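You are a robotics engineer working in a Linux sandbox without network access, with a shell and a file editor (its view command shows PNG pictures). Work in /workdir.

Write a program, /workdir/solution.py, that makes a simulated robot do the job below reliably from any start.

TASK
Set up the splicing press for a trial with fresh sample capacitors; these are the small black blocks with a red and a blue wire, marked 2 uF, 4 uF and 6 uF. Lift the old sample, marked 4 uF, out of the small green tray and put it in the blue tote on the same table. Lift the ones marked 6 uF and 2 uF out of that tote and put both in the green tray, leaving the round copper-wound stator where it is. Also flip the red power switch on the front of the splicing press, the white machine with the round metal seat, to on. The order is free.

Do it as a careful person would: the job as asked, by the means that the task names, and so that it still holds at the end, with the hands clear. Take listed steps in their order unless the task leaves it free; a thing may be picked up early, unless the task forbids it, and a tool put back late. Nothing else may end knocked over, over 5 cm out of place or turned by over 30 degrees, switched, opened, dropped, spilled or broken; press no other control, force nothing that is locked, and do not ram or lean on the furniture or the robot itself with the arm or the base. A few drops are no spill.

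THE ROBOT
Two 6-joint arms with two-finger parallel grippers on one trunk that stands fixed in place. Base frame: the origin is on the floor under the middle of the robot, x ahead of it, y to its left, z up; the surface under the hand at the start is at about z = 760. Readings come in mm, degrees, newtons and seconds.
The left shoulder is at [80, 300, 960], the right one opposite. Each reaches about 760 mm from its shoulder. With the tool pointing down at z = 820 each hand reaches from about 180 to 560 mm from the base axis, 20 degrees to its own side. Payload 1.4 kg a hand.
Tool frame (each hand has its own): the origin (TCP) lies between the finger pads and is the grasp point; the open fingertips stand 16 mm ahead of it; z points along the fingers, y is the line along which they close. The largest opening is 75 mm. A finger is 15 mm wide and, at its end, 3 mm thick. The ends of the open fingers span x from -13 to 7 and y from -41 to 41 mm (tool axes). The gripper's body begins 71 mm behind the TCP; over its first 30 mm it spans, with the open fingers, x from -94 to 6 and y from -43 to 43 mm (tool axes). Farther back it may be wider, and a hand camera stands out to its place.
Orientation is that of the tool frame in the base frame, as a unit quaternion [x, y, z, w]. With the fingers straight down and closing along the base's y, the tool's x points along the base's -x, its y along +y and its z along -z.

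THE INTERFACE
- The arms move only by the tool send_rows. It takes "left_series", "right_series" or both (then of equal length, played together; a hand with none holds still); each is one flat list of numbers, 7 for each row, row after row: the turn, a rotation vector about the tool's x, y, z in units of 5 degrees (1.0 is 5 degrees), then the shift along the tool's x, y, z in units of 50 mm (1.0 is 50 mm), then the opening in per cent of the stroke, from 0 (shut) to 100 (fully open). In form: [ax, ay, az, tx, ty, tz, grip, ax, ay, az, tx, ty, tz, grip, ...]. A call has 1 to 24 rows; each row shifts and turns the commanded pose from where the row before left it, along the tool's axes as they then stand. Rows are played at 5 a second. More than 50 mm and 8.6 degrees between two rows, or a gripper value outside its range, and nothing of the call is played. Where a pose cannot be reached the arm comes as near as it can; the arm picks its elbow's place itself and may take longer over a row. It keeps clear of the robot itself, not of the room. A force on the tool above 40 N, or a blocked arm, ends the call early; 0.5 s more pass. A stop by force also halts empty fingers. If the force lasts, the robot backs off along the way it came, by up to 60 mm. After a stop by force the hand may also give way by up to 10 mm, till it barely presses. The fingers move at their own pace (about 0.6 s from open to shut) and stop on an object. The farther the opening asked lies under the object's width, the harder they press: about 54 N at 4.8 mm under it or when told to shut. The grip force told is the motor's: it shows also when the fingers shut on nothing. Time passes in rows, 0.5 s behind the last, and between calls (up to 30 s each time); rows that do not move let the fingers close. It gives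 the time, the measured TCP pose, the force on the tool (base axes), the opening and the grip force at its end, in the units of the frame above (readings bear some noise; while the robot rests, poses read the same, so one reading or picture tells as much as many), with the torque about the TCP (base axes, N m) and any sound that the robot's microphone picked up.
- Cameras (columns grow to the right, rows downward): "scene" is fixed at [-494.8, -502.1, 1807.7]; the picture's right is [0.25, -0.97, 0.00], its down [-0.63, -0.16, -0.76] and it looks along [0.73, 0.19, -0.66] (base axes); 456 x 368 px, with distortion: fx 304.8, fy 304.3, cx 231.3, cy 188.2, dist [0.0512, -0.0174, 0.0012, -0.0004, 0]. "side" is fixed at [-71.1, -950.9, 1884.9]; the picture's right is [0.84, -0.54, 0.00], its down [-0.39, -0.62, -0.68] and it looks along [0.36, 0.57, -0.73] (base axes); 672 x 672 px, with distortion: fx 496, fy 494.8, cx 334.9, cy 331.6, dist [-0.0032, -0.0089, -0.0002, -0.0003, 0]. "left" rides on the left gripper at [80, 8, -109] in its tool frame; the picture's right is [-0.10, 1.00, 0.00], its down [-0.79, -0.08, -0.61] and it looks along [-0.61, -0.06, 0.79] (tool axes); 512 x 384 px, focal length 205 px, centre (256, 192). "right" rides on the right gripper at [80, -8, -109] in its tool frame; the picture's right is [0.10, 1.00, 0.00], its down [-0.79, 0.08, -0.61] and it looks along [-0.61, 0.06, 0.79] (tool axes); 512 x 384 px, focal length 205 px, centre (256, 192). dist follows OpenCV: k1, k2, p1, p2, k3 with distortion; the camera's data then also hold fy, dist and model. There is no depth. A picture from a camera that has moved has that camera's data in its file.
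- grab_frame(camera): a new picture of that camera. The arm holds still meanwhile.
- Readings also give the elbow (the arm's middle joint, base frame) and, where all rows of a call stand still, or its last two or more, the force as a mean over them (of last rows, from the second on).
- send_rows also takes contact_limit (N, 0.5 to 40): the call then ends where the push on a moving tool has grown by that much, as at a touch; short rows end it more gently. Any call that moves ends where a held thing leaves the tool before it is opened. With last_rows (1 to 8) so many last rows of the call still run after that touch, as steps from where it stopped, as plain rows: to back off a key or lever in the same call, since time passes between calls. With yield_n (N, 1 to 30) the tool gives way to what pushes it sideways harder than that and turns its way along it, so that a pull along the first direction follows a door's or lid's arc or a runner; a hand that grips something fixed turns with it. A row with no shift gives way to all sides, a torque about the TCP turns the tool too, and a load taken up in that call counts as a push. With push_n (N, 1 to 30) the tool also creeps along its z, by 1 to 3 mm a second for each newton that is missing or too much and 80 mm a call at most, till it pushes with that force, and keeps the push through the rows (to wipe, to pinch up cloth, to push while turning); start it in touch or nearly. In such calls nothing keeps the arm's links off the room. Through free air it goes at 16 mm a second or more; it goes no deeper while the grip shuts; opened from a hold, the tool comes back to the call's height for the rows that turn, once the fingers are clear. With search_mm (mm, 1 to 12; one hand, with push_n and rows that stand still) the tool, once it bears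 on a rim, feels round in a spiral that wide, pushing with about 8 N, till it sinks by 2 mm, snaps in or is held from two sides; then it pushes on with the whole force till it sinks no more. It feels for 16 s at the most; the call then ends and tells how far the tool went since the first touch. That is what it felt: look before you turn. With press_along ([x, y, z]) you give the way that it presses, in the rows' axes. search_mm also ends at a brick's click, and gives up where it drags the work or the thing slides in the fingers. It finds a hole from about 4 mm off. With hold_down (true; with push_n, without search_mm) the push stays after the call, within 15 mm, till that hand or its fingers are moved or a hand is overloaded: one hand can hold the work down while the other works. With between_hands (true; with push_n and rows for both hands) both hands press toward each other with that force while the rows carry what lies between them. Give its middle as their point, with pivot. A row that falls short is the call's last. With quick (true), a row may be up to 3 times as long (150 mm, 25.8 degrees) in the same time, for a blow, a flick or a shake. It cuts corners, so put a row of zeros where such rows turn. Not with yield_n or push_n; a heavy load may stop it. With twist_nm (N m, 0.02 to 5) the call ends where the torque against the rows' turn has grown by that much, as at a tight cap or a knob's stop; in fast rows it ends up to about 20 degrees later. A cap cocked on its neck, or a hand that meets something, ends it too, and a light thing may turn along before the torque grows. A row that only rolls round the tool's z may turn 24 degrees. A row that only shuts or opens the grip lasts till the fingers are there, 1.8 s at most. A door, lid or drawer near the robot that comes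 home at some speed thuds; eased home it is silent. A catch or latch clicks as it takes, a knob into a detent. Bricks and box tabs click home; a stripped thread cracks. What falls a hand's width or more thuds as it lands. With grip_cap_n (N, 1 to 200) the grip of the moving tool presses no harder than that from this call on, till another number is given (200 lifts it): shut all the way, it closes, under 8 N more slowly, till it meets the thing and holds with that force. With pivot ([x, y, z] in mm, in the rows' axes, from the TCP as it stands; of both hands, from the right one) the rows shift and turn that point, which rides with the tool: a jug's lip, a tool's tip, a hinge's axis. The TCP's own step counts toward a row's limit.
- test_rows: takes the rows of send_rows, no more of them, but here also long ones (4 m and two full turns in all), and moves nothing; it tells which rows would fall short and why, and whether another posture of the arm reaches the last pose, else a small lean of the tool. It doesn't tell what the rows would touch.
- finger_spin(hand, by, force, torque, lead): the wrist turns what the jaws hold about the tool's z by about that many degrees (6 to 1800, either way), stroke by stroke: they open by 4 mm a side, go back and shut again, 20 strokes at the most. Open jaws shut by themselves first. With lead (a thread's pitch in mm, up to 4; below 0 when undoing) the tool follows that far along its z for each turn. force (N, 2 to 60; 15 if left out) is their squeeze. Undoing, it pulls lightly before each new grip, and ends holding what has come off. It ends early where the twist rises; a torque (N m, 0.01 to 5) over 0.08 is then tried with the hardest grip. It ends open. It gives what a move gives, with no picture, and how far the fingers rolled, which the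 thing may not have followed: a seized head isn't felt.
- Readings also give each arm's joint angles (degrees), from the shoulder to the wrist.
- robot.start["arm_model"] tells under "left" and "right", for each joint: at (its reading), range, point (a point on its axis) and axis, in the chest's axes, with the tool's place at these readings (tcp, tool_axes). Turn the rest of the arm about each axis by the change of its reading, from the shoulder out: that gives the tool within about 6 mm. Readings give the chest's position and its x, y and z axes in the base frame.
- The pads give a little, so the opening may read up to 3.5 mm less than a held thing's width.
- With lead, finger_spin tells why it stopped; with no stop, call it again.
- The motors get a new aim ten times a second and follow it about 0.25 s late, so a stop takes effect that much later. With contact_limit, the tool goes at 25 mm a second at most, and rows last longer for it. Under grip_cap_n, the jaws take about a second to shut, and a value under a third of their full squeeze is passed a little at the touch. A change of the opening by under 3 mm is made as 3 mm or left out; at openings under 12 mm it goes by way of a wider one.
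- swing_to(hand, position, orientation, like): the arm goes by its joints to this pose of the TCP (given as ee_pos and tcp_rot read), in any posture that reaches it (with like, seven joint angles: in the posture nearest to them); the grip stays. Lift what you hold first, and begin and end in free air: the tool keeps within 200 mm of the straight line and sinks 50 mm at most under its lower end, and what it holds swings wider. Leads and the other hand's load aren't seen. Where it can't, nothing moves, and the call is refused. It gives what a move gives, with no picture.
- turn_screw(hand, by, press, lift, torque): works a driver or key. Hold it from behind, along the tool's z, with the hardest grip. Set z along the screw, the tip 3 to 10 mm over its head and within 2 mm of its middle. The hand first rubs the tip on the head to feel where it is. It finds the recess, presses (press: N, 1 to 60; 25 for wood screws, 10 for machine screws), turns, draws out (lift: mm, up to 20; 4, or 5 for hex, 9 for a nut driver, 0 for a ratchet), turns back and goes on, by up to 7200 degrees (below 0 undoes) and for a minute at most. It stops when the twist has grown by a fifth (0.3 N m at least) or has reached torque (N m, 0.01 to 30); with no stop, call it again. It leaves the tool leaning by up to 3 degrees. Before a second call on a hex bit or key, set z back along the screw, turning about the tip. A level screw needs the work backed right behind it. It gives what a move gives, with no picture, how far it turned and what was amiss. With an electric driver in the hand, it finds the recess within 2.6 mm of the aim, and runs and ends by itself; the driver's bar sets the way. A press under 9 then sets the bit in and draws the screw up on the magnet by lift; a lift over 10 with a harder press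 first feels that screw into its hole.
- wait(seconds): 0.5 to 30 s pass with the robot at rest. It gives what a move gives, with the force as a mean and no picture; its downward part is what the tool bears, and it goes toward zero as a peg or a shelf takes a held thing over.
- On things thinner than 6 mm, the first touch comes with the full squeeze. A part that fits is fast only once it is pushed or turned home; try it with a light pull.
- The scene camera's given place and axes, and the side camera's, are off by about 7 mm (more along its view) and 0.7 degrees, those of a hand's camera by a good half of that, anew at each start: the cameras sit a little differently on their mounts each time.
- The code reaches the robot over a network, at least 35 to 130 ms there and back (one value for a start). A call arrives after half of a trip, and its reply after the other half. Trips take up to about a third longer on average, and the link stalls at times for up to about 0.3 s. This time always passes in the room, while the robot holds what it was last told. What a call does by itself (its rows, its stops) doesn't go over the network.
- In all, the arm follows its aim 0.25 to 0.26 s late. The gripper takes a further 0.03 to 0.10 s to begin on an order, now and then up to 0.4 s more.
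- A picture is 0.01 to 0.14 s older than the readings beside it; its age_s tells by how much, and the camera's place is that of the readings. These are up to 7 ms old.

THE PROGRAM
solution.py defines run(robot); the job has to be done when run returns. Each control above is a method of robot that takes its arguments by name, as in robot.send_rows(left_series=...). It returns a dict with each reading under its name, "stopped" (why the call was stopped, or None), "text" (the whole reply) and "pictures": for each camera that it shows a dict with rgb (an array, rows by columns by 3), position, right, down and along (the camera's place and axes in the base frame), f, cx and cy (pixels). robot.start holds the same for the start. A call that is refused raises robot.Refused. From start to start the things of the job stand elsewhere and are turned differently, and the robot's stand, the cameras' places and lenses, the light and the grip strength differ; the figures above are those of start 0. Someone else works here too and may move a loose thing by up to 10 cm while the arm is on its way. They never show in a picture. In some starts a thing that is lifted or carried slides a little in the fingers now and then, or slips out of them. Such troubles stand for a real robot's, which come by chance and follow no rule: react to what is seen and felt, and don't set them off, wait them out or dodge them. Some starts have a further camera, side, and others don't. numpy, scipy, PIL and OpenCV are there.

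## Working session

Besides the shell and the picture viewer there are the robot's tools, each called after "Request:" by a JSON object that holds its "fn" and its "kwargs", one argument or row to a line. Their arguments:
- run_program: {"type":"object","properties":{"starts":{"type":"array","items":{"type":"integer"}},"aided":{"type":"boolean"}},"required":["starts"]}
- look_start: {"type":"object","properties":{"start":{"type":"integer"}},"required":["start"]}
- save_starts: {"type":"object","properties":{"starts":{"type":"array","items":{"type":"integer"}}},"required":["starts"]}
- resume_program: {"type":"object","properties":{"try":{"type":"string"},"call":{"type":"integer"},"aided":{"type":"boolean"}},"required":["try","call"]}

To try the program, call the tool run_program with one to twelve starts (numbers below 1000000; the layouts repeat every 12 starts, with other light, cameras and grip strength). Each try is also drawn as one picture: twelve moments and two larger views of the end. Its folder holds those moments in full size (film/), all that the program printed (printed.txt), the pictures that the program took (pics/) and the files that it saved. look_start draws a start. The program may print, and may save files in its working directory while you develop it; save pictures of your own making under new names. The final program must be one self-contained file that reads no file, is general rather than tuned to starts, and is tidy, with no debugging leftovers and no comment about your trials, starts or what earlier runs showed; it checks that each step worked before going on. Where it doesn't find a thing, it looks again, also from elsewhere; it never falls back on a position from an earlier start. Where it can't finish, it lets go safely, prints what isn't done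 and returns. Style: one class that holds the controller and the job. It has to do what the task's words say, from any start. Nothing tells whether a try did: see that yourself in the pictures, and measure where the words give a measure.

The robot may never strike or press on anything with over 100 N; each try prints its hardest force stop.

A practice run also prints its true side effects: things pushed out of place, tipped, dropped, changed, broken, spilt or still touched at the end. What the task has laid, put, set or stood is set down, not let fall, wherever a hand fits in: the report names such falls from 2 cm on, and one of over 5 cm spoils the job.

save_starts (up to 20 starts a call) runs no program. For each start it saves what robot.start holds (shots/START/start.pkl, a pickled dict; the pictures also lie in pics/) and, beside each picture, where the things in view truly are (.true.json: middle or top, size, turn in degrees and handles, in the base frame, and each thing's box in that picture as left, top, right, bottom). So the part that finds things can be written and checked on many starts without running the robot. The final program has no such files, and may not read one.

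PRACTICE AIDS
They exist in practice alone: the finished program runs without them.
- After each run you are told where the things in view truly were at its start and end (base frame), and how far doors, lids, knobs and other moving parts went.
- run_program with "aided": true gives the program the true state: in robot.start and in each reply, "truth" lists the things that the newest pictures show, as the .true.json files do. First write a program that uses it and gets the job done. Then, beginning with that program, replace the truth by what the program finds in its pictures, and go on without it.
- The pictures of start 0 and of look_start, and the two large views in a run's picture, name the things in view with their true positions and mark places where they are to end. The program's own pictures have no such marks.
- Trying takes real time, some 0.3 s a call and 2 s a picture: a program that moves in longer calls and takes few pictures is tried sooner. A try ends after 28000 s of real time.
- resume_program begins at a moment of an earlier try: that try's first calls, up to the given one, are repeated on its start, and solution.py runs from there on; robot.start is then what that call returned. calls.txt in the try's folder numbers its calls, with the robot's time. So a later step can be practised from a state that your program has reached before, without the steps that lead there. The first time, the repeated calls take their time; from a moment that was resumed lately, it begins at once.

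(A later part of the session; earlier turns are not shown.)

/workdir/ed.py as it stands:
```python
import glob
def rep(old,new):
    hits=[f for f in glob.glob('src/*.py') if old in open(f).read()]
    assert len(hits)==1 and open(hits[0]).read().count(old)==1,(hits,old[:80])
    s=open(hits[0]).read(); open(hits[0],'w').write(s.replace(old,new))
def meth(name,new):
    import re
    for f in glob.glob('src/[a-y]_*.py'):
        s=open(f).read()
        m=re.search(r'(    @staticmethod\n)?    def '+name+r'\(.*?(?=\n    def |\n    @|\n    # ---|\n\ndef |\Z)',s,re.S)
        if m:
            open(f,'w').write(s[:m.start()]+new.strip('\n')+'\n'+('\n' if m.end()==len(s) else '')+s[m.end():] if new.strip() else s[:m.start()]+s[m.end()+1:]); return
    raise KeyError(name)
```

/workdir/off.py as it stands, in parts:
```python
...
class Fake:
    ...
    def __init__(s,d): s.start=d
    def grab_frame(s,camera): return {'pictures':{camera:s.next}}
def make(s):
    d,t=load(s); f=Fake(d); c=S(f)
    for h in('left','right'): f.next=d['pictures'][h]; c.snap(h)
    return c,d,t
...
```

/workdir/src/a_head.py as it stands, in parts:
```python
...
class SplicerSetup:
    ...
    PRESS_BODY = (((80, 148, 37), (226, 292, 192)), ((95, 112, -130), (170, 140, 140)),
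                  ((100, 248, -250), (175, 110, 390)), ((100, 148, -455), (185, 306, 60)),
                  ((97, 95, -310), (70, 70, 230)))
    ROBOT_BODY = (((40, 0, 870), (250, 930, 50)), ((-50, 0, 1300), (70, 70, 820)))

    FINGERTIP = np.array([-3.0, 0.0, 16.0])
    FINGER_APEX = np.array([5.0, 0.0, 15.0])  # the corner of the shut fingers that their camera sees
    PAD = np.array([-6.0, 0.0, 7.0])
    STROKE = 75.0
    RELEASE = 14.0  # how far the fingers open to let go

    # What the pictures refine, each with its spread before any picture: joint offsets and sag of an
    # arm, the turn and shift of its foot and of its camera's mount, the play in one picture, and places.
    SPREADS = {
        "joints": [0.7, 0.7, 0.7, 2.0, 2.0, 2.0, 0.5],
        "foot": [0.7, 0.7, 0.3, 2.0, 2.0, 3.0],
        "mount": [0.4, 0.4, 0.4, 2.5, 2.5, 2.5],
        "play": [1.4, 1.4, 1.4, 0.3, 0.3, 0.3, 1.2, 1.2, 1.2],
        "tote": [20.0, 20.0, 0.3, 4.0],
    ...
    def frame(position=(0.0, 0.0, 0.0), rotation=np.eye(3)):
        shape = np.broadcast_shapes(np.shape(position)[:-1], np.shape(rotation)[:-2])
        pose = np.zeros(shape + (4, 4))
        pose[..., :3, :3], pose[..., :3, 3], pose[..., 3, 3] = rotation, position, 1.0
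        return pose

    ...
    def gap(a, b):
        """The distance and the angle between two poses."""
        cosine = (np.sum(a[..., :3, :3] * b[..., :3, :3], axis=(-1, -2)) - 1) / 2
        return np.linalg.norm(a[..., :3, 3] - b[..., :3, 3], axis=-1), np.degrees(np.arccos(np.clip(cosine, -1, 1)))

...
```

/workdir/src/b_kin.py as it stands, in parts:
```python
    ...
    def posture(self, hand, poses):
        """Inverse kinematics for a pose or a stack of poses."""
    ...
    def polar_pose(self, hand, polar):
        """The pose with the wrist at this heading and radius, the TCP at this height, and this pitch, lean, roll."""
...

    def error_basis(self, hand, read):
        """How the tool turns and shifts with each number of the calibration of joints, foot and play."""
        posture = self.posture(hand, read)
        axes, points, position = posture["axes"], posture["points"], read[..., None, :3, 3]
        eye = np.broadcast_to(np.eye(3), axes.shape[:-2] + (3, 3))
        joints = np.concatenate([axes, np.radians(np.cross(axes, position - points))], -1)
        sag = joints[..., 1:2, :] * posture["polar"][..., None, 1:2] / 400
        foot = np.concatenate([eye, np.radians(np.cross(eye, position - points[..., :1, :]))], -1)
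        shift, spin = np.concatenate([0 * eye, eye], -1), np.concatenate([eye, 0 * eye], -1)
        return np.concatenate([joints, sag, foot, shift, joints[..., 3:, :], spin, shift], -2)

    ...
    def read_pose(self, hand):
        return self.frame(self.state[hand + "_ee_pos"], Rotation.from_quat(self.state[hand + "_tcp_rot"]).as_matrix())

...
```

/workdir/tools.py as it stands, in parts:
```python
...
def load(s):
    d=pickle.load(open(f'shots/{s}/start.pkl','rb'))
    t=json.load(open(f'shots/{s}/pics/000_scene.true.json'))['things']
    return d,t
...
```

```bash
cd /workdir && cat > t10.py <<'E'
from off import *
import sys,collections
keys=collections.Counter()
for run in sorted(glob.glob('runs/00[4-9]*/rec.pkl')):
    st,calls=pickle.load(open(run,'rb'))
    base=set(calls[0][2])
    for i,(n,kw,o) in enumerate(calls):
        if n!='send_rows': continue
        ex=[k for k in o if k not in base]
        if (ex and ex!=['heard']) or o['stopped']: print(run[5:-8],i+1,len(list(kw.values())[0])//7,{k:o[k] for k in ex},o['stopped'])
print(base)
st,calls=pickle.load(open('runs/007_start2/rec.pkl','rb'))
for i,(n,kw,o) in enumerate(calls):
    if any('reach' in k for k in o): print(o['text']); break
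E
python t10.py | cut -c1-330
```

```text
007_start1 18 3 {"right joints allow a turn about the tool's z of": [120.0, -120.0]} None
007_start1 19 6 {"right joints allow a turn about the tool's z of": [120.0, -120.0]} None
007_start1 21 5 {"right joints allow a turn about the tool's z of": [120.0, -120.0]} None
007_start1 23 5 {"right joints allow a turn about the tool's z of": [120.0, -120.0]} None
007_start1 26 16 {"right joints allow a turn about the tool's z of": [0.0, 0.0]} None
007_start1 28 8 {"right joints allow a turn about the tool's z of": [0.0, -10.0]} None
007_start1 29 1 {"right joints allow a turn about the tool's z of": [0.0, -20.0]} None
007_start1 30 1 {"right joints allow a turn about the tool's z of": [0.0, -10.0]} None
007_start1 31 1 {"right joints allow a turn about the tool's z of": [0.0, -20.0]} None
007_start1 32 8 {"right joints allow a turn about the tool's z of": [0.0, 0.0]} None
007_start1 33 18 {"right joints allow a turn about the tool's z of": [120.0, -120.0]} None
007_start1 35 5 {"right joints allow a turn about the tool's z of": [120.0, -120.0]} None
007_start1 37 5 {"right joints allow a turn about the tool's z of": [130.0, -120.0]} None
007_start1 40 16 {"right joints allow a turn about the tool's z of": [0.0, 0.0]} None
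007_start1 42 12 {"right joints allow a turn about the tool's z of": [0.0, -20.0]} None
007_start1 44 1 {"right joints allow a turn about the tool's z of": [0.0, -10.0]} None
007_start1 45 1 {"right joints allow a turn about the tool's z of": [0.0, -10.0]} None
007_start1 46 1 {"right joints allow a turn about the tool's z of": [0.0, -10.0]} None
007_start1 47 1 {"right joints allow a turn about the tool's z of": [0.0, -20.0]} None
007_start1 48 4 {"right joints allow a turn about the tool's z of": [0.0, -20.0]} None
007_start1 49 1 {"right joints allow a turn about the tool's z of": [0.0, -20.0]} None
007_start1 50 1 {"right joints allow a turn about the tool's z of": [0.0, -20.0]} None
007_start1 51 1 {'left_mean force': [-1.12, 0.18, 0.56], 'right_mean force': [-3.36, 1.4, 0.41], "right joints allow a turn about the tool's z of": [0.0, -20.0]} None
007_start1 52 10 {"right joints allow a turn about the tool's z of": [0.0, 0.0]} None
007_start1 53 8 {"right joints allow a turn about the tool's z of": [20.0, -220.0]} None
007_start1 55 7 {"right joints allow a turn about the tool's z of": [20.0, -210.0]} None
007_start1 57 1 {"right joints allow a turn about the tool's z of": [20.0, -210.0]} None
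007_start1 58 5 {"right joints allow a turn about the tool's z of": [20.0, -210.0]} None
007_start1 59 1 {"right joints allow a turn about the tool's z of": [20.0, -210.0]} None
007_start1 60 1 {"right joints allow a turn about the tool's z of": [20.0, -210.0]} None
007_start1 61 1 {"right joints allow a turn about the tool's z of": [20.0, -210.0]} None
007_start1 62 1 {'left_mean force': [-1.17, -0.03, 0.57], 'right_mean force': [-0.81, -0.33, 4.63], "right joints allow a turn about the tool's z of": [20.0, -210.0]} None
007_start1 63 11 {"right joints allow a turn about the tool's z of": [20.0, -210.0]} None
007_start1 65 24 {"right joints allow a turn about the tool's z of": [220.0, -20.0]} None
007_start1 66 1 {"right joints allow a turn about the tool's z of": [230.0, -10.0]} None
007_start1 68 10 {"right joints allow a turn about the tool's z of": [220.0, -20.0]} None
007_start1 70 1 {"right joints allow a turn about the tool's z of": [220.0, -20.0]} None
007_start1 71 5 {"right joints allow a turn about the tool's z of": [220.0, -20.0]} None
007_start1 72 1 {"right joints allow a turn about the tool's z of": [220.0, -20.0]} None
007_start1 73 1 {'left_mean force': [-0.7, -0.15, 0.62], 'right_mean force': [-0.95, 1.01, 1.84], "right joints allow a turn about the tool's z of": [220.0, -20.0]} None
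007_start1 74 10 {"right joints allow a turn about the tool's z of": [220.0, -20.0]} None
007_start1 75 13 {"right joints allow a turn about the tool's z of": [180.0, -50.0]} None
007_start1 77 7 {"right joints allow a turn about the tool's z of": [180.0, -50.0]} None
007_start1 78 1 {"right joints allow a turn about the tool's z of": [180.0, -50.0]} None
007_start1 80 1 {"right joints allow a turn about the tool's z of": [180.0, -50.0]} None
007_start1 81 1 {"right joints allow a turn about the tool's z of": [180.0, -50.0]} None
007_start1 82 1 {"right joints allow a turn about the tool's z of": [180.0, -50.0]} None
007_start1 83 6 {"right joints allow a turn about the tool's z of": [180.0, -50.0]} None
007_start1 84 1 {"right joints allow a turn about the tool's z of": [180.0, -50.0]} None
007_start1 85 1 {'left_mean force': [-1.17, -0.38, 0.31], 'right_mean force': [0.51, -0.05, 1.25], "right joints allow a turn about the tool's z of": [180.0, -50.0]} None
007_start1 86 10 {"right joints allow a turn about the tool's z of": [180.0, -50.0]} None
007_start1 88 11 {"right joints allow a turn about the tool's z of": [0.0, -10.0]} None
007_start1 90 24 {"right joints allow a turn about the tool's z of": [50.0, -10.0]} None
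007_start1 91 3 {"right joints allow a turn about the tool's z of": [30.0, -10.0]} None
007_start1 93 7 {"right joints allow a turn about the tool's z of": [30.0, -210.0]} None
007_start1 94 1 {"right joints allow a turn about the tool's z of": [30.0, -210.0]} None
007_start1 96 8 {"right joints allow a turn about the tool's z of": [30.0, -30.0]} None
007_start1 97 11 {"right joints allow a turn about the tool's z of": [100.0, -140.0]} None
007_start1 99 16 {"right joints allow a turn about the tool's z of": [210.0, -20.0]} None
007_start1 101 9 {"right joints allow a turn about the tool's z of": [210.0, -30.0]} None
007_start1 102 1 {"right joints allow a turn about the tool's z of": [210.0, -30.0]} None
007_start1 104 1 {"right joints allow a turn about the tool's z of": [210.0, -30.0]} None
007_start1 105 5 {"right joints allow a turn about the tool's z of": [210.0, -30.0]} None
007_start1 106 1 {"right joints allow a turn about the tool's z of": [210.0, -30.0]} None
007_start1 107 1 {"right joints allow a turn about the tool's z of": [210.0, -30.0]} None
007_start1 108 1 {"right joints allow a turn about the tool's z of": [210.0, -30.0]} None
007_start1 109 1 {'left_mean force': [-0.85, -0.06, 0.08], 'right_mean force': [-3.97, 4.08, 0.71], "right joints allow a turn about the tool's z of": [210.0, -30.0]} None
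007_start1 110 10 {"right joints allow a turn about the tool's z of": [210.0, -30.0]} None
007_start1 111 7 {"right joints allow a turn about the tool's z of": [10.0, -40.0]} None
007_start1 113 7 {"right joints allow a turn about the tool's z of": [20.0, -40.0]} None
007_start1 115 1 {"right joints allow a turn about the tool's z of": [20.0, -40.0]} None
007_start1 116 5 {"right joints allow a turn about the tool's z of": [30.0, -40.0]} None
007_start1 117 1 {"right joints allow a turn about the tool's z of": [40.0, -40.0]} None
007_start1 118 1 {'left_mean force': [-0.44, 0.04, -0.07], 'right_mean force': [0.37, -0.04, 0.01], "right joints allow a turn about the tool's z of": [30.0, -40.0]} None
007_start1 119 11 {"right joints allow a turn about the tool's z of": [0.0, -40.0]} None
007_start1 121 12 {"right joints allow a turn about the tool's z of": [120.0, -120.0]} None
007_start1 123 5 {"right joints allow a turn about the tool's z of": [120.0, -120.0]} None
007_start1 125 5 {"right joints allow a turn about the tool's z of": [120.0, -120.0]} None
007_start11 57 3 {"right joints allow a turn about the tool's z of": [190.0, -50.0]} None
007_start11 58 10 {"right joints allow a turn about the tool's z of": [120.0, -120.0]} None
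007_start11 60 5 {"right joints allow a turn about the tool's z of": [120.0, -120.0]} None
007_start11 62 5 {"right joints allow a turn about the tool's z of": [120.0, -120.0]} None
007_start11 65 11 {"right joints allow a turn about the tool's z of": [10.0, -60.0]} None
007_start11 67 8 {"right joints allow a turn about the tool's z of": [180.0, -60.0]} None
007_start11 69 1 {"right joints allow a turn about the tool's z of": [180.0, -60.0]} None
007_start11 70 5 {"right joints allow a turn about the tool's z of": [180.0, -60.0]} None
007_start11 71 1 {"right joints allow a turn about the tool's z of": [180.0, -60.0]} None
007_start11 72 1 {'left_mean force': [0.38, -0.3, 1.16], 'right_mean force': [-0.97, 0.19, 1.66], "right joints allow a turn about the tool's z of": [180.0, -60.0]} None
007_start11 73 11 {"right joints allow a turn about the tool's z of": [10.0, -60.0]} None
007_start11 74 24 {"right joints allow a turn about the tool's z of": [40.0, 0.0]} None
007_start11 75 3 {"right joints allow a turn about the tool's z of": [20.0, 0.0]} None
007_start11 77 8 {"right joints allow a turn about the tool's z of": [20.0, -30.0]} None
007_start11 78 1 {"right joints allow a turn about the tool's z of": [20.0, -40.0]} None
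007_start11 79 1 {"right joints allow a turn about the tool's z of": [20.0, -30.0]} None
007_start11 81 1 {"right joints allow a turn about the tool's z of": [20.0, -40.0]} None
007_start11 82 5 {"right joints allow a turn about the tool's z of": [20.0, -50.0]} None
007_start11 83 1 {"right joints allow a turn about the tool's z of": [20.0, -60.0]} None
007_start11 84 1 {'left_mean force': [0.28, -0.31, 0.68], 'right_mean force': [0.55, -0.5, 0.12], "right joints allow a turn about the tool's z of": [20.0, -50.0]} None
007_start11 85 10 {"right joints allow a turn about the tool's z of": [20.0, 0.0]} None
007_start11 87 24 {"right joints allow a turn about the tool's z of": [190.0, -50.0]} None
007_start11 88 2 {"right joints allow a turn about the tool's z of": [200.0, -30.0]} None
007_start11 90 12 {"right joints allow a turn about the tool's z of": [200.0, -30.0]} None
007_start11 92 1 {"right joints allow a turn about the tool's z of": [200.0, -30.0]} None
007_start11 93 5 {"right joints allow a turn about the tool's z of": [200.0, -30.0]} None
007_start11 94 1 {"right joints allow a turn about the tool's z of": [200.0, -30.0]} None
007_start11 95 1 {'left_mean force': [-2.07, -0.38, -0.28], 'right_mean force': [2.81, -3.26, 2.06], "right joints allow a turn about the tool's z of": [200.0, -30.0]} None
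007_start11 96 10 {"right joints allow a turn about the tool's z of": [0.0, -30.0]} None
007_start11 97 10 {"right joints allow a turn about the tool's z of": [10.0, -60.0]} None
007_start11 99 7 {"right joints allow a turn about the tool's z of": [180.0, -60.0]} None
007_start11 100 1 {"right joints allow a turn about the tool's z of": [180.0, -60.0]} None
007_start11 102 1 {"right joints allow a turn about the tool's z of": [180.0, -60.0]} None
007_start11 103 5 {"right joints allow a turn about the tool's z of": [180.0, -60.0]} None
007_start11 104 1 {"right joints allow a turn about the tool's z of": [180.0, -60.0]} None
007_start11 105 1 {'left_mean force': [-1.73, -0.69, 0.17], 'right_mean force': [2.62, -1.0, 0.78], "right joints allow a turn about the tool's z of": [180.0, -60.0]} None
007_start11 106 10 {"right joints allow a turn about the tool's z of": [10.0, -60.0]} None
007_start11 108 11 {"right joints allow a turn about the tool's z of": [0.0, -30.0]} None
007_start11 110 7 {"right joints allow a turn about the tool's z of": [20.0, -30.0]} None
007_start11 111 1 {"right joints allow a turn about the tool's z of": [20.0, -30.0]} None
007_start11 113 1 {"right joints allow a turn about the tool's z of": [20.0, -30.0]} None
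007_start11 114 1 {"right joints allow a turn about the tool's z of": [20.0, -30.0]} None
007_start11 115 4 {"right joints allow a turn about the tool's z of": [30.0, -30.0]} None
007_start11 116 1 {"right joints allow a turn about the tool's z of": [30.0, -30.0]} None
007_start11 117 1 {'left_mean force': [-1.43, -0.28, 0.16], 'right_mean force': [2.68, -2.26, 2.6], "right joints allow a turn about the tool's z of": [30.0, -30.0]} None
007_start11 118 10 {"right joints allow a turn about the tool's z of": [10.0, -30.0], 'stopped in row 9 (right hand)': 'the held thing left the tool; the commanded pose is now the measured one'} stopped in row 9 (right hand): the held thing left the tool; the commanded pose is now the measured one
007_start11 119 4 {"right joints allow a turn about the tool's z of": [0.0, -30.0]} None
007_start11 120 16 {"right joints allow a turn about the tool's z of": [120.0, -120.0]} None
007_start11 122 5 {"right joints allow a turn about the tool's z of": [120.0, -120.0]} None
007_start11 124 5 {"right joints allow a turn about the tool's z of": [120.0, -120.0]} None
007_start11 127 14 {"right joints allow a turn about the tool's z of": [0.0, -50.0]} None
007_start11 129 8 {"right joints allow a turn about the tool's z of": [30.0, -50.0]} None
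007_start11 130 1 {"right joints allow a turn about the tool's z of": [50.0, -50.0]} None
007_start11 132 8 {"right joints allow a turn about the tool's z of": [0.0, -50.0]} None
007_start11 133 24 {"right joints allow a turn about the tool's z of": [10.0, 0.0]} None
007_start11 134 2 {"right joints allow a turn about the tool's z of": [0.0, 0.0]} None
007_start11 136 24 {"right joints allow a turn about the tool's z of": [10.0, -70.0]} None
007_start11 137 3 {"right joints allow a turn about the tool's z of": [0.0, -50.0]} None
007_start11 139 7 {"right joints allow a turn about the tool's z of": [30.0, -50.0]} None
007_start11 140 1 {"right joints allow a turn about the tool's z of": [60.0, -50.0]} None
007_start11 141 1 {"right joints allow a turn about the tool's z of": [30.0, -50.0]} None
007_start11 142 1 {"right joints allow a turn about the tool's z of": [50.0, -50.0]} None
007_start11 144 8 {"right joints allow a turn about the tool's z of": [0.0, -50.0]} None
007_start11 145 24 {"right joints allow a turn about the tool's z of": [10.0, 0.0]} None
007_start11 146 2 {"right joints allow a turn about the tool's z of": [0.0, 0.0]} None
007_start11 148 24 {"right joints allow a turn about the tool's z of": [10.0, -70.0]} None
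007_start11 149 3 {"right joints allow a turn about the tool's z of": [0.0, -50.0]} None
007_start11 151 14 {"right joints allow a turn about the tool's z of": [120.0, -120.0]} None
007_start11 153 5 {"right joints allow a turn about the tool's z of": [120.0, -120.0]} None
007_start11 155 5 {"right joints allow a turn about the tool's z of": [120.0, -120.0]} None
007_start11 158 13 {"right joints allow a turn about the tool's z of": [0.0, -30.0]} None
007_start11 160 8 {"right joints allow a turn about the tool's z of": [0.0, -30.0]} None
007_start11 161 1 {"right joints allow a turn about the tool's z of": [10.0, -30.0]} None
007_start11 162 1 {"right joints allow a turn about the tool's z of": [0.0, -30.0]} None
007_start11 164 2 {"right joints allow a turn about the tool's z of": [30.0, -30.0]} None
007_start11 165 5 {"right joints allow a turn about the tool's z of": [40.0, -30.0]} None
007_start11 166 1 {"right joints allow a turn about the tool's z of": [50.0, -30.0], 'stops so far': '1, the hardest at 40 N', 'stopped in row 1 (right hand)': 'the force on the tool passed its limit at 40 N (the readings are from after the stop); the commanded pose is now the measured one'} stopped in row 1 (right hand): the fo
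< truncated lines 156-477 >
...67 1 {"right joints allow a turn about the tool's z of": [50.0, -190.0]} None
007_start2 68 1 {"right joints allow a turn about the tool's z of": [50.0, -190.0]} None
007_start2 69 7 {"right joints allow a turn about the tool's z of": [50.0, -190.0]} None
007_start2 70 1 {"right joints allow a turn about the tool's z of": [50.0, -190.0]} None
007_start2 71 1 {"right joints allow a turn about the tool's z of": [50.0, -190.0]} None
007_start2 72 1 {"right joints allow a turn about the tool's z of": [50.0, -190.0]} None
007_start2 73 1 {'left_mean force': [-0.31, -0.18, 0.53], 'right_mean force': [-0.13, 0.53, 0.32], 'right hand out of reach, approached as far as the arm can': "row 1 (row 1: the arm can't take that pose from this posture; short by 0.0 mm and 4.0 degrees)", "right joints allow a turn about the tool's z of": [50.0, -190.0]} None
007_start2 74 11 {"right joints allow a turn about the tool's z of": [50.0, -190.0]} None
007_start2 76 4 {"right joints allow a turn about the tool's z of": [50.0, -190.0]} None
007_start2 77 24 {"right joints allow a turn about the tool's z of": [230.0, -10.0]} None
007_start2 78 1 {"right joints allow a turn about the tool's z of": [230.0, -10.0]} None
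007_start2 80 7 {"right joints allow a turn about the tool's z of": [230.0, -10.0]} None
007_start2 81 1 {"right joints allow a turn about the tool's z of": [230.0, -10.0]} None
007_start2 82 1 {"right joints allow a turn about the tool's z of": [230.0, -10.0]} None
007_start2 83 1 {"right joints allow a turn about the tool's z of": [230.0, -10.0]} None
007_start2 85 2 {"right joints allow a turn about the tool's z of": [230.0, -10.0]} None
007_start2 86 1 {"right joints allow a turn about the tool's z of": [230.0, -10.0]} None
007_start2 87 1 {"right joints allow a turn about the tool's z of": [230.0, -10.0]} None
007_start2 88 1 {"right joints allow a turn about the tool's z of": [230.0, -10.0]} None
007_start2 89 7 {"right joints allow a turn about the tool's z of": [230.0, -10.0]} None
007_start2 90 1 {"right joints allow a turn about the tool's z of": [230.0, -10.0]} None
007_start2 91 1 {"right joints allow a turn about the tool's z of": [230.0, -10.0]} None
007_start2 92 1 {"right joints allow a turn about the tool's z of": [230.0, -10.0]} None
007_start2 93 1 {'left_mean force': [-0.29, -0.04, 0.36], 'right_mean force': [-0.08, -1.54, 10.21], "right joints allow a turn about the tool's z of": [230.0, -10.0]} None
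007_start2 94 10 {"right joints allow a turn about the tool's z of": [230.0, -10.0]} None
007_start2 95 5 {"right joints allow a turn about the tool's z of": [230.0, -10.0]} None
007_start2 96 24 {"right joints allow a turn about the tool's z of": [40.0, -200.0]} None
007_start2 97 4 {"right joints allow a turn about the tool's z of": [10.0, -230.0]} None
007_start2 99 13 {"right joints allow a turn about the tool's z of": [10.0, -230.0]} None
007_start2 100 1 {"right joints allow a turn about the tool's z of": [10.0, -230.0]} None
007_start2 101 1 {"right joints allow a turn about the tool's z of": [10.0, -230.0]} None
007_start2 102 1 {"right joints allow a turn about the tool's z of": [10.0, -230.0]} None
007_start2 104 2 {"right joints allow a turn about the tool's z of": [10.0, -230.0]} None
007_start2 105 1 {"right joints allow a turn about the tool's z of": [10.0, -230.0]} None
007_start2 106 1 {"right joints allow a turn about the tool's z of": [10.0, -230.0]} None
007_start2 107 1 {"right joints allow a turn about the tool's z of": [10.0, -230.0]} None
007_start2 108 7 {"right joints allow a turn about the tool's z of": [10.0, -230.0]} None
007_start2 109 1 {"right joints allow a turn about the tool's z of": [10.0, -230.0]} None
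007_start2 110 1 {"right joints allow a turn about the tool's z of": [10.0, -230.0]} None
007_start2 111 1 {"right joints allow a turn about the tool's z of": [10.0, -230.0]} None
007_start2 112 1 {'left_mean force': [-0.6, 0.06, 0.17], 'right_mean force': [-0.97, 0.05, -0.3], 'right hand out of reach, approached as far as the arm can': "row 1 (row 1: the arm can't take that pose from this posture; short by 0.0 mm and 4.0 degrees)", "right joints allow a turn about the tool's z of": [10.0, -230.0]} None
007_start2 113 11 {"right joints allow a turn about the tool's z of": [10.0, -230.0]} None
007_start2 115 5 {"right joints allow a turn about the tool's z of": [0.0, -240.0]} None
007_start2 116 24 {"right joints allow a turn about the tool's z of": [210.0, -30.0]} None
007_start2 117 1 {"right joints allow a turn about the tool's z of": [220.0, -20.0]} None
007_start2 119 12 {"right joints allow a turn about the tool's z of": [220.0, -10.0]} None
007_start2 120 1 {"right joints allow a turn about the tool's z of": [220.0, -10.0]} None
007_start2 122 2 {"right joints allow a turn about the tool's z of": [230.0, -10.0]} None
007_start2 123 1 {"right joints allow a turn about the tool's z of": [230.0, -10.0]} None
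007_start2 124 1 {"right joints allow a turn about the tool's z of": [230.0, -10.0]} None
007_start2 125 1 {"right joints allow a turn about the tool's z of": [230.0, -10.0]} None
007_start2 126 7 {"right joints allow a turn about the tool's z of": [230.0, -10.0]} None
007_start2 127 1 {"right joints allow a turn about the tool's z of": [230.0, -10.0]} None
007_start2 128 1 {"right joints allow a turn about the tool's z of": [230.0, -10.0]} None
007_start2 129 1 {"right joints allow a turn about the tool's z of": [230.0, -10.0]} None
007_start2 130 1 {'left_mean force': [-0.53, -0.12, 0.17], 'right_mean force': [-1.22, -0.92, 8.37], "right joints allow a turn about the tool's z of": [230.0, -10.0]} None
007_start2 131 12 {"right joints allow a turn about the tool's z of": [230.0, -10.0]} None
007_start2 132 4 {"right joints allow a turn about the tool's z of": [230.0, -10.0]} None
007_start2 133 24 {"right joints allow a turn about the tool's z of": [30.0, -200.0]} None
007_start2 134 3 {"right joints allow a turn about the tool's z of": [10.0, -230.0]} None
007_start2 136 8 {"right joints allow a turn about the tool's z of": [10.0, -80.0]} None
007_start2 137 1 {"right joints allow a turn about the tool's z of": [10.0, -70.0]} None
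007_start2 138 1 {"right joints allow a turn about the tool's z of": [10.0, -60.0]} None
007_start2 140 2 {"right joints allow a turn about the tool's z of": [10.0, -70.0]} None
007_start2 141 1 {"right joints allow a turn about the tool's z of": [10.0, -70.0]} None
007_start2 142 1 {"right joints allow a turn about the tool's z of": [10.0, -60.0]} None
007_start2 143 1 {"right joints allow a turn about the tool's z of": [10.0, -60.0]} None
007_start2 144 7 {"right joints allow a turn about the tool's z of": [10.0, -70.0]} None
007_start2 145 1 {"right joints allow a turn about the tool's z of": [10.0, -100.0]} None
007_start2 146 1 {"right joints allow a turn about the tool's z of": [10.0, -230.0]} None
007_start2 147 1 {"right joints allow a turn about the tool's z of": [10.0, -230.0]} None
007_start2 148 1 {'left_mean force': [-0.26, 0.16, -0.03], 'right_mean force': [0.77, 0.28, 0.6], 'right hand out of reach, approached as far as the arm can': "row 1 (row 1: the arm can't take that pose from this posture; short by 0.0 mm and 3.0 degrees)", "right joints allow a turn about the tool's z of": [10.0, -230.0]} None
007_start2 149 12 {"right joints allow a turn about the tool's z of": [10.0, -230.0], 'stops so far': '1, the hardest at 40 N', 'stopped in row 2 (right hand)': 'the force on the tool passed its limit at 40 N (the readings are from after the stop); the commanded pose is now the measured one'} stopped in row 2 (right hand): the f
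007_start2 150 10 {"right joints allow a turn about the tool's z of": [10.0, -30.0], 'stops so far': '1, the hardest at 40 N'} None
007_start2 151 16 {"right joints allow a turn about the tool's z of": [120.0, -120.0], 'stops so far': '1, the hardest at 40 N'} None
007_start2 153 5 {"right joints allow a turn about the tool's z of": [120.0, -120.0], 'stops so far': '1, the hardest at 40 N'} None
007_start2 155 5 {"right joints allow a turn about the tool's z of": [120.0, -120.0], 'stops so far': '1, the hardest at 40 N'} None
007_start8 21 4 {"right joints allow a turn about the tool's z of": [190.0, -50.0]} None
007_start8 22 10 {"right joints allow a turn about the tool's z of": [120.0, -120.0]} None
007_start8 24 5 {"right joints allow a turn about the tool's z of": [120.0, -120.0]} None
007_start8 26 5 {"right joints allow a turn about the tool's z of": [120.0, -120.0]} None
007_start8 29 18 {"right joints allow a turn about the tool's z of": [0.0, 0.0]} None
007_start8 31 10 {"right joints allow a turn about the tool's z of": [0.0, -30.0]} None
007_start8 33 1 {"right joints allow a turn about the tool's z of": [0.0, -30.0]} None
007_start8 34 1 {"right joints allow a turn about the tool's z of": [0.0, -30.0]} None
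007_start8 35 4 {"right joints allow a turn about the tool's z of": [0.0, -40.0]} None
007_start8 36 1 {"right joints allow a turn about the tool's z of": [0.0, -40.0]} None
007_start8 37 1 {"right joints allow a turn about the tool's z of": [0.0, -40.0]} None
007_start8 38 1 {"right joints allow a turn about the tool's z of": [0.0, -40.0]} None
007_start8 39 1 {'left_mean force': [-0.42, -0.2, 0.92], 'right_mean force': [-4.65, 0.31, 0.66], "right joints allow a turn about the tool's z of": [0.0, -40.0]} None
007_start8 40 12 {"right joints allow a turn about the tool's z of": [0.0, -40.0]} None
007_start8 41 11 {"right joints allow a turn about the tool's z of": [110.0, -130.0]} None
007_start8 43 7 {"right joints allow a turn about the tool's z of": [110.0, -130.0]} None
007_start8 45 1 {"right joints allow a turn about the tool's z of": [110.0, -130.0]} None
007_start8 46 5 {"right joints allow a turn about the tool's z of": [110.0, -130.0]} None
007_start8 47 1 {"right joints allow a turn about the tool's z of": [110.0, -130.0]} None
007_start8 48 1 {'left_mean force': [-0.57, -0.53, 0.69], 'right_mean force': [2.06, -1.8, 2.08], "right joints allow a turn about the tool's z of": [110.0, -130.0]} None
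007_start8 49 11 {"right joints allow a turn about the tool's z of": [110.0, -130.0]} None
007_start8 51 4 {"right joints allow a turn about the tool's z of": [110.0, -130.0]} None
007_start8 53 8 {"right joints allow a turn about the tool's z of": [110.0, -130.0]} None
007_start8 54 1 {"right joints allow a turn about the tool's z of": [110.0, -130.0]} None
007_start8 56 1 {"right joints allow a turn about the tool's z of": [110.0, -130.0]} None
007_start8 57 5 {"right joints allow a turn about the tool's z of": [110.0, -130.0]} None
007_start8 58 1 {"right joints allow a turn about the tool's z of": [110.0, -130.0]} None
007_start8 59 1 {'left_mean force': [-0.47, -0.21, 0.46], 'right_mean force': [1.64, -1.08, 2.03], "right joints allow a turn about the tool's z of": [110.0, -130.0]} None
007_start8 60 10 {"right joints allow a turn about the tool's z of": [110.0, -130.0]} None
007_start8 61 15 {"right joints allow a turn about the tool's z of": [0.0, -60.0]} None
007_start8 63 8 {"right joints allow a turn about the tool's z of": [180.0, -60.0]} None
007_start8 65 1 {"right joints allow a turn about the tool's z of": [180.0, -60.0]} None
007_start8 66 5 {"right joints allow a turn about the tool's z of": [180.0, -60.0]} None
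007_start8 67 1 {"right joints allow a turn about the tool's z of": [180.0, -60.0]} None
007_start8 68 1 {'left_mean force': [-0.75, -0.06, 0.17], 'right_mean force': [-2.51, 1.42, 1.15], "right joints allow a turn about the tool's z of": [180.0, -60.0]} None
007_start8 69 11 {"right joints allow a turn about the tool's z of": [0.0, -60.0]} None
007_start8 71 15 {"right joints allow a turn about the tool's z of": [90.0, -150.0]} None
007_start8 73 8 {"right joints allow a turn about the tool's z of": [90.0, -150.0]} None
007_start8 75 1 {"right joints allow a turn about the tool's z of": [90.0, -150.0]} None
007_start8 76 1 {"right joints allow a turn about the tool's z of": [90.0, -150.0]} None
007_start8 77 4 {"right joints allow a turn about the tool's z of": [90.0, -150.0]} None
007_start8 78 1 {"right joints allow a turn about the tool's z of": [90.0, -150.0]} None
007_start8 79 1 {'left_mean force': [-0.6, -0.16, 0.36], 'right_mean force': [0.1, 0.08, 1.73], "right joints allow a turn about the tool's z of": [90.0, -150.0]} None
007_start8 80 11 {"right joints allow a turn about the tool's z of": [90.0, -150.0]} None
007_start8 81 10 {"right joints allow a turn about the tool's z of": [0.0, -50.0]} None
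007_start8 83 7 {"right joints allow a turn about the tool's z of": [0.0, -240.0]} None
007_start8 85 1 {"right joints allow a turn about the tool's z of": [0.0, -240.0]} None
007_start8 86 5 {"right joints allow a turn about the tool's z of": [0.0, -240.0]} None
007_start8 87 1 {"right joints allow a turn about the tool's z of": [0.0, -240.0]} None
007_start8 88 1 {'left_mean force': [-0.7, -0.21, 0.4], 'right_mean force': [-0.45, -0.19, 2.01], "right joints allow a turn about the tool's z of": [0.0, -240.0]} None
007_start8 89 10 {"right joints allow a turn about the tool's z of": [0.0, -50.0]} None
007_start8 91 17 {"right joints allow a turn about the tool's z of": [120.0, -120.0]} None
007_start8 93 5 {"right joints allow a turn about the tool's z of": [120.0, -120.0]} None
007_start8 95 5 {"right joints allow a turn about the tool's z of": [120.0, -120.0]} None
007_start8 98 11 {"right joints allow a turn about the tool's z of": [120.0, -120.0]} None
{'left_force', 'right_elbow', 'text', 'clock', 'right_ee_pos', 'right_force', 'left_grasp_force', 'pictures', 'left_ft_torque', 'right_grasp_force', 'right_tcp_rot', 'left_width', 'right_ft_torque', 'chest position', 'left_joint angles', 'left_elbow', 'stopped', 'right_joint angles', 'left_tcp_rot', 'left_ee_pos', "left joints a
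clock: 46.2
left_ee_pos: [404.4, 304.1, 951.2]
left_tcp_rot: [0.018, 1.0, 0.009, 0.022]
left_force: [-0.4, -0.3, 0.1]
left_ft_torque: [-0.02, -0.01, 0.02]
left_width: 0.0
left_grasp_force: 41.8
left_joint angles: [0.1, 23.5, 0.0, 82.3, 71.6, 91.0, -2.0]
left_elbow: [184.9, 300.2, 1201.8]
right_ee_pos: [563.5, -428.3, 912.8]
right_tcp_rot: [0.886, 0.46, 0.004, 0.05]
right_force: [4.8, -0.9, -0.8]
right_ft_torque: [-0.19, -0.56, -0.02]
right_width: 67.6
right_grasp_force: 0.1
right_joint angles: [-17.7, 56.2, 0.0, 36.8, 82.6, 93.7, 107.2]
right_elbow: [287.9, -373.1, 1107.0]
right hand out of reach, approached as far as the arm can: row 8 (row 8: joint 4 at its end (1 is at the shoulder); short by 8.0 mm and 0.0 degrees)
right joints allow a turn about the tool's z of: [10.0, 0.0]
chest position: [0.1, 0.1, 960.0]
chest axes: [[1.0, 0.0, 0.0], [0.0, 1.0, 0.0], [0.0, 0.0, 1.0]]
```

```bash
cd /workdir && cat > t10.py <<'E'
from off import *
import sys
for run in sorted(sum([glob.glob(f'runs/{a}*/rec.pkl') for a in sys.argv[1:]],[])):
    st,calls=pickle.load(open(run,'rb'))
    for i,(n,kw,o) in enumerate(calls):
        if n!='send_rows': continue
        for k in o:
            if 'reach' in k or 'leant' in k or 'stopped in' in k: print(run[5:-8],i+1,len(list(kw.values())[0])//7,k[:28],str(o[k]).replace(" (1 is at the shoulder)","").replace("the arm can't take that pose from this posture","posture")[:90],np.round(o['right_joint angles']).astype(int)[[3,4,5,6]])
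E
python t10.py 007 | head -40; python -c "
from off import *
c,d,t=make(0); print(c.links['right']); print(d['arm_model']['right']['range'])"
```

```text
007_start11 118 10 stopped in row 9 (right hand the held thing left the tool; the commanded pose is now the measured one [ 32  62  73 -83]
007_start11 166 1 stopped in row 1 (right hand the force on the tool passed its limit at 40 N (the readings are from after the stop); the [ 57  43  61 -83]
007_start19 83 1 stopped in row 1 (right hand the arm was blocked (hand on something outside); the commanded pose is now the measured on [ 45  63  79 -47]
007_start19 115 7 the right forearm leant on s  [ 62  48  64 -58]
007_start19 115 7 stopped in row 6 (right hand the arm was blocked; the commanded pose is now the measured one [ 62  48  64 -58]
007_start19 130 5 the right forearm leant on s  [ 63  45  64 -58]
007_start19 131 1 the right forearm leant on s  [ 66  40  64 -58]
007_start2 32 9 right hand out of reach, app row 8 (row 8: joint 4 at its end; short by 8.0 mm and 0.0 degrees) [ 37  83  94 107]
007_start2 73 1 right hand out of reach, app row 1 (row 1: posture; short by 0.0 mm and 4.0 degrees) [82 40 98 65]
007_start2 112 1 right hand out of reach, app row 1 (row 1: posture; short by 0.0 mm and 4.0 degrees) [ 86  44 110 106]
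007_start2 148 1 right hand out of reach, app row 1 (row 1: posture; short by 0.0 mm and 3.0 degrees) [ 70  48 111 103]
007_start2 149 12 stopped in row 2 (right hand the force on the tool passed its limit at 40 N (the readings are from after the stop); the [ 72  45 111 103]
{'foot': array([  60.1, -299.9,  960.1]), 'shoulder': np.float64(20.00024999843751), 'upper': np.float64(263.9934279485003), 'fore': np.float64(252.24204645538381), 'crook': np.float64(13.759040354763528), 'wrist': np.float64(73.91662706000018), 'tcp': array([ 44. ,   0. , 166.4]), 'range': array([[-148.,  173.],
       [ -88.,  118.],
       [   2.,  175.],
       [ -88.,   88.],
       [   2.,  178.],
       [-118.,  118.]]), 'sign': np.float64(1.0)}
[[-148.0, 173.0], [-88.0, 118.0], [0.0, 0.0], [2.0, 175.0], [-88.0, 88.0], [2.0, 178.0], [-118.0, 118.0]]
```

```bash
cd /workdir && cat > t11.py <<'E'
from off import *
import sys
run=sys.argv[1]; a,b=map(int,sys.argv[2:4]); h=sys.argv[4] if len(sys.argv)>4 else 'right'
st,calls=pickle.load(open(f'runs/{run}/rec.pkl','rb'))
c=S(Fake(st))
for i,(n,kw,o) in enumerate(calls):
    if a<=i+1<=b and n=='send_rows':
        c.state.update(o); r=np.array(list(kw.values())[0]).reshape(-1,7)
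        print(i+1,len(r),np.array(o[h+'_ee_pos']),np.array(o[h+'_joint angles'])[[0,1,3,4,5,6]],np.array(o[h+'_force']),np.round(o[h+'_ft_torque'],1),o[h+'_width'],c.read_pose(h)[:3,:3]@r[:,3:6].sum(0)*50)
E
python t11.py 007_start2 143 150; python t11.py 007_start2 69 74;  python t11.py 007_start2 108 113; python t11.py 007_start11 164 167
```

```text
143 1 [ 546.6 -469.7  842.3] [-17.3  51.8  60.9  60.6 110.4 102.9] [-6.3  2.1 -0.9] [ 0. -0.  0.] 38.4 [3.1 0.4 0.2]
144 7 [ 551.1 -470.8  799.1] [-17.2  55.3  64.5  53.  110.5 102.9] [-6.3  2.2  8. ] [ 0.1  0.2 -0. ] 38.4 [  4.3   1.  -64.8]
145 1 [ 551.4 -471.5  799.2] [-17.2  54.7  65.8  51.7 110.6 102.7] [ 4.1  0.4 10.6] [ 0.2  0.4 -0.1] 38.4 [-4.8  0.6 -7.3]
146 1 [ 550.9 -471.5  798.9] [-17.2  53.4  68.4  49.2 110.7 102.7] [ 2.5  0.4 12.2] [ 0.2  0.4 -0. ] 38.4 [-5.   1.2 -7.6]
147 1 [ 550.9 -471.6  798.9] [-17.2  52.8  69.8  47.9 110.8 102.7] [ 1.9  0.  12.6] [ 0.2  0.4 -0. ] 38.4 [-2.1  0.7 -3.5]
148 1 [ 550.1 -471.   802.3] [-17.2  52.4  69.6  48.4 110.8 102.7] [0.2 0.6 1.7] [0.  0.1 0. ] 52.2 [ 0. -0. -0.]
149 12 [ 548.7 -469.5  791.7] [-17.1  52.4  72.3  45.2 110.8 102.7] [ 2.4 -0.5  1. ] [0. 0. 0.] 52.2 [-70.5  28.  144.5]
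150 10 [ 549.2 -469.   938. ] [-16.9  47.1  48.2  74.2 110.8 102.8] [-10.2   2.4  -2.5] [-0. -0.  0.] 52.2 [ -1.3   1.7 144.4]
69 7 [ 346.4 -678.8  793. ] [-54.7  49.9  75.3  46.2  98.5  65.3] [-1.   0.9  8.6] [0.3 0.2 0. ] 37.2 [  3.9  -0.1 -66.7]
70 1 [ 344.7 -679.3  794.4] [-54.9  48.5  77.9  43.8  98.5  65.1] [ 0.7 -1.6  7.5] [0.3 0.2 0. ] 37.2 [-6.2  4.1  0.9]
71 1 [ 344.1 -679.   795.1] [-55.   47.2  80.1  41.7  98.4  65.1] [ 2.6 -3.1  7.8] [0.2 0.2 0. ] 37.2 [-4.4  4.5 -0.6]
72 1 [ 343.1 -678.7  795.8] [-55.1  46.1  82.2  39.6  98.3  65. ] [ 3.8 -4.2  6.8] [0.2 0.2 0. ] 37.2 [-3.8  4.2 -1.4]
73 1 [ 344.5 -678.8  797.3] [-55.   45.9  82.1  39.7  98.2  65.1] [-0.4 -0.5 -0.3] [0. 0. 0.] 51.1 [-0. -0.  0.]
74 11 [ 336.9 -664.   907.8] [-54.7  36.6  72.   60.5  98.3  65.3] [ 0.4  0.5 -2.1] [-0.1 -0.   0. ] 51.1 [  7.3  -4.  145.9]
108 7 [ 510.5 -422.3  785.5] [-12.9  48.5  80.   49.8 110.4 106.5] [-3.3  2.1  8.1] [ 0.2  0.2 -0. ] 37.4 [  3.4  -1.3 -66.5]
109 1 [ 510.6 -422.5  786.1] [-12.9  47.7  81.3  48.5 110.4 106.3] [ 4.8 -0.7  7.4] [ 0.2  0.3 -0. ] 37.4 [-6.6  1.   3.5]
110 1 [ 509.8 -422.4  787.1] [-13.   46.3  83.9  45.9 110.4 106.3] [5.1 0.8 5.3] [0.1 0.2 0. ] 37.4 [-6.7  1.2  2.8]
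111 1 [ 508.6 -422.3  787.9] [-13.   45.1  86.   44.  110.4 106.4] [3.3 0.3 3.1] [0.1 0.1 0. ] 37.4 [-5.8  1.   1.7]
112 1 [ 510.2 -421.8  789. ] [-12.8  45.   85.9  43.8 110.4 106.4] [-0.7  0.  -0.5] [-0. -0.  0.] 51.5 [0. 0. 0.]
113 11 [ 434.9 -399.4  896.3] [-12.1  20.6  98.9  56.1 110.4 107.2] [ 4.4 -0.6 -0.4] [ 0.  -0.   0.1] 51.5 [-56.7  21.1 126.8]
164 2 [ 502.2 -658.1  832.8] [-43.3  61.   48.1  53.8  61.1 -82.6] [ 10.1 -12.2  -1.1] [ 0.  -0.   0.1] 68.2 [ 5.8 -1.1  2.1]
165 5 [ 506.1 -662.   808.8] [-43.3  61.8  52.7  46.7  61.  -82.6] [-0.6 -0.1  0.9] [0. 0. 0.] 68.2 [  0.4  -1.  -41.7]
166 1 [ 501.5 -658.6  792.8] [-43.4  61.6  56.6  43.4  60.9 -82.7] [-0.5  1.   0.8] [-0.  0.  0.] 68.2 [ -4.4   4.4 -15.3]
167 10 [ 497.1 -652.3  924.5] [-43.2  59.4  30.3  72.5  61.  -82.5] [-2.9  3.1 -1.7] [-0.  -0.1  0. ] 68.2 [ -2.4   5.3 139.6]
```

```bash
cd /workdir && cat > e1.py <<'E'
from ed import *
rep('''        return {
            "polar":''','''        return {
            "angles": angles,
            "polar":''')
rep('''    def error_basis(self''','''    def joint_pose(self, hand, angles):
        """Forward kinematics, the inverse of posture; the elbow is kept from stretching out."""
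        link = self.links[hand]
        heading, swing, bend, wrist, lean, roll = np.moveaxis(angles - (0, 0, link["crook"], -link["crook"], 90, 0), -1, 0)
        lack = np.maximum(self.LEAST_BEND - bend, 0) / 2
        slopes = np.radians(np.stack([swing - lack, swing + bend + lack, swing + bend + wrist], -1))
        lengths = (link["upper"], link["fore"], link["wrist"])
        pose = self.polar_pose(hand, np.stack([link["sign"] * heading, link["shoulder"] + np.sin(slopes) @ lengths,
                                               link["foot"][2] + np.cos(slopes) @ lengths, swing + bend + wrist,
                                               link["sign"] * lean, link["sign"] * roll], -1))
        pose[..., 2, 3] += pose[..., 2, :3] @ link["tcp"]
        return pose

    def error_basis(self''')
rep('''    STROKE = 75.0
''','''    STROKE = 75.0
    LEAST_BEND = 14.0  # of the elbow
''')
E
python e1.py; cat > t12.py <<'E'
from off import *
import sys
L=[]
for run in ('007_start1','007_start8','007_start11'):
    st,calls=pickle.load(open(f'runs/{run}/rec.pkl','rb'))
    c=S(Fake(st)); h='right'; aim=c.read_pose(h); L=[]
    for i,(n,kw,o) in enumerate(calls):
        if n=='send_rows' and h+'_series' in kw:
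            for r in np.array(kw[h+'_series']).reshape(-1,7): aim=aim@c.frame(r[3:6]*50,Rot.from_rotvec(r[:3]*5,degrees=True).as_matrix())
            c.state.update(o)
            if o['stopped']: aim=c.read_pose(h); continue
            P=c.posture(h,np.array([aim,c.read_pose(h)])); a=P['angles']
            back=c.gap(c.joint_pose(h,a[1]),c.read_pose(h))
            L.append(np.r_[a[0]-a[1],a[1]-np.array(o[h+'_joint angles'])[[0,1,3,4,5,6]],a[1][2],back,P['spare']])
    L=np.array(L); print(run); print(np.percentile(L,(0,10,50,90,100),axis=0))
    print(L[L[:,12]<36][:5])
E
python t12.py
```

```text
007_start1
[[ -0.6  -1.1  -3.3  -2.7  -0.6  -0.7  -0.1  -0.4  -0.6  -0.5  -0.1  -0.1  30.    0.    0.    1.    1.3]
 [ -0.3  -0.7  -0.8  -0.8  -0.3  -0.4  -0.1  -0.1  -0.1  -0.1  -0.1  -0.1  36.7   0.    0.    6.    6.5]
 [ -0.1   0.4  -0.2   0.    0.   -0.1  -0.   -0.    0.   -0.   -0.   -0.   73.    0.    0.   65.4  64.7]
 [  0.1   1.    0.6   0.6   0.3   0.3   0.    0.1   0.1   0.1   0.1   0.1 104.9   0.    0.  159.5 160.3]
 [  0.2   2.3   1.7   1.6   0.6   0.5   0.1   0.3   0.8   0.4   0.1   0.1 126.5   0.    0.  228.8 228.7]]
[[ 0.1  0.8 -1.1  0.6  0.1  0.3 -0.  -0.1  0.2 -0.1  0.  -0.  30.7  0.   0.   1.   1.7]
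 [ 0.   0.4 -2.9  1.6 -0.1  0.   0.  -0.3  0.6 -0.4  0.1  0.1 32.6  0.   0.   1.1  3.2]
 [ 0.2  0.6 -0.2  0.1  0.3  0.3  0.   0.2 -0.2  0.1 -0.   0.1 30.   0.   0.   1.1  1.3]
 [ 0.   0.4  0.4 -0.2  0.2 -0.3 -0.  -0.1 -0.  -0.  -0.  -0.  35.9  0.   0.   6.1  5.7]
 [ 0.   1.3 -0.3  0.4  0.2 -0.3 -0.   0.3 -0.5  0.4 -0.  -0.  32.2  0.   0.   2.5  2.7]]
007_start8
[[ -0.5  -1.5  -2.2  -1.1  -0.7  -0.8  -0.2  -0.2  -0.2  -0.2  -0.2  -0.1  30.4   0.    0.    1.    1.6]
 [ -0.4  -0.6  -0.6  -0.7  -0.3  -0.4  -0.1  -0.1  -0.1  -0.1  -0.1  -0.1  48.7   0.    0.   20.   20.3]
 [ -0.    0.4   0.1  -0.3  -0.    0.   -0.    0.   -0.   -0.    0.   -0.   74.2   0.    0.   68.3  66.9]
 [  0.2   0.8   0.9   0.5   0.3   0.3   0.    0.1   0.1   0.1   0.1   0.   96.5   0.    0.  155.4 154.9]
 [  0.5   1.8   1.3   1.4   0.4   0.6   0.1   0.2   0.3   0.2   0.1   0.1 106.2   0.    0.  159.5 159.6]]
[[-0.   0.4 -0.8  0.6 -0.1 -0.5  0.  -0.2  0.3 -0.2  0.  -0.  30.4  0.   0.   1.   1.6]
 [-0.2 -0.  -2.2  1.3  0.1 -0.1  0.   0.  -0.1  0.  -0.  -0.1 31.8  0.   0.   1.   2.6]]
007_start11
[[ -1.1  -2.8  -2.8  -2.9  -0.6  -0.9  -0.1  -0.2  -1.1  -0.3  -0.2  -0.1  24.6   0.    0.    0.7  -1.9]
 [ -0.4  -0.9  -1.4  -1.2  -0.4  -0.4  -0.   -0.1  -0.4  -0.1  -0.1  -0.1  28.3   0.    0.    1.    0.2]
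 [ -0.1   0.3   0.2  -0.1  -0.   -0.1   0.    0.   -0.1   0.1   0.    0.   51.9   0.    0.   25.3  25.6]
 [  0.2   1.2   1.9   0.8   0.3   0.4   0.1   0.2   0.1   0.3   0.1   0.1  86.9   0.    0.  153.3 150.6]
 [  0.8   2.    4.6   1.3   0.7   0.7   0.1   0.6   0.4   0.6   0.2   0.1 113.5   1.6   0.  207.7 206.6]]
[[ 0.1  1.6 -1.8  0.7 -0.3 -0.2  0.1  0.1 -0.1  0.   0.1  0.1 31.4  0.   0.   1.   2.3]
 [ 0.  -0.3 -2.2  1.   0.3  0.  -0.   0.2 -0.4  0.3 -0.   0.1 31.7  0.   0.   1.   2.5]
 [-0.3  0.3 -2.2  1.1  0.2  0.1  0.   0.1 -0.2  0.1  0.   0.1 32.   0.   0.   1.1  2.8]
 [-0.5  0.7 -2.4  1.3  0.2  0.2  0.1  0.1 -0.2  0.1 -0.   0.  32.1  0.   0.   1.1  2.8]
 [ 0.  -1.1  0.4 -0.1  0.3  0.2  0.1  0.6 -1.1  0.6 -0.   0.1 28.9  0.   0.   0.8  0.5]]
```

```bash
cd /workdir && cat > t12.py <<'E'
from off import *
for hyp in 'ab':
    st,calls=pickle.load(open(f'runs/007_start2/rec.pkl','rb'))
    c=S(Fake(st)); h='right'; aim=c.read_pose(h); L=[]
    for i,(n,kw,o) in enumerate(calls[:68]):
        if n=='send_rows' and h+'_series' in kw:
            R=np.array(kw[h+'_series']).reshape(-1,7)
            if i+1==32: R=R[:8]
            for r in R: aim=aim@c.frame(r[3:6]*50,Rot.from_rotvec(r[:3]*5,degrees=True).as_matrix())
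            c.state.update(o)
            if i+1==32:
                print(c.posture(h,aim)['spare'],(aim-c.read_pose(h))[:3,3])
                if hyp=='b': aim=c.read_pose(h)
            if i>=32: L.append((aim-c.read_pose(h))[:3,3])
    print(hyp,np.median(L,0),np.std(L,0))
E
python t12.py
```

```text
2.129593152914424 [-21.3   6.2  11.5]
a [ 0.1  0.5 12. ] [2.7 1.9 6.8]
2.129593152914424 [-21.3   6.2  11.5]
b [29.1 -7.4 -6.4] [6.1 2.4 8.7]
```

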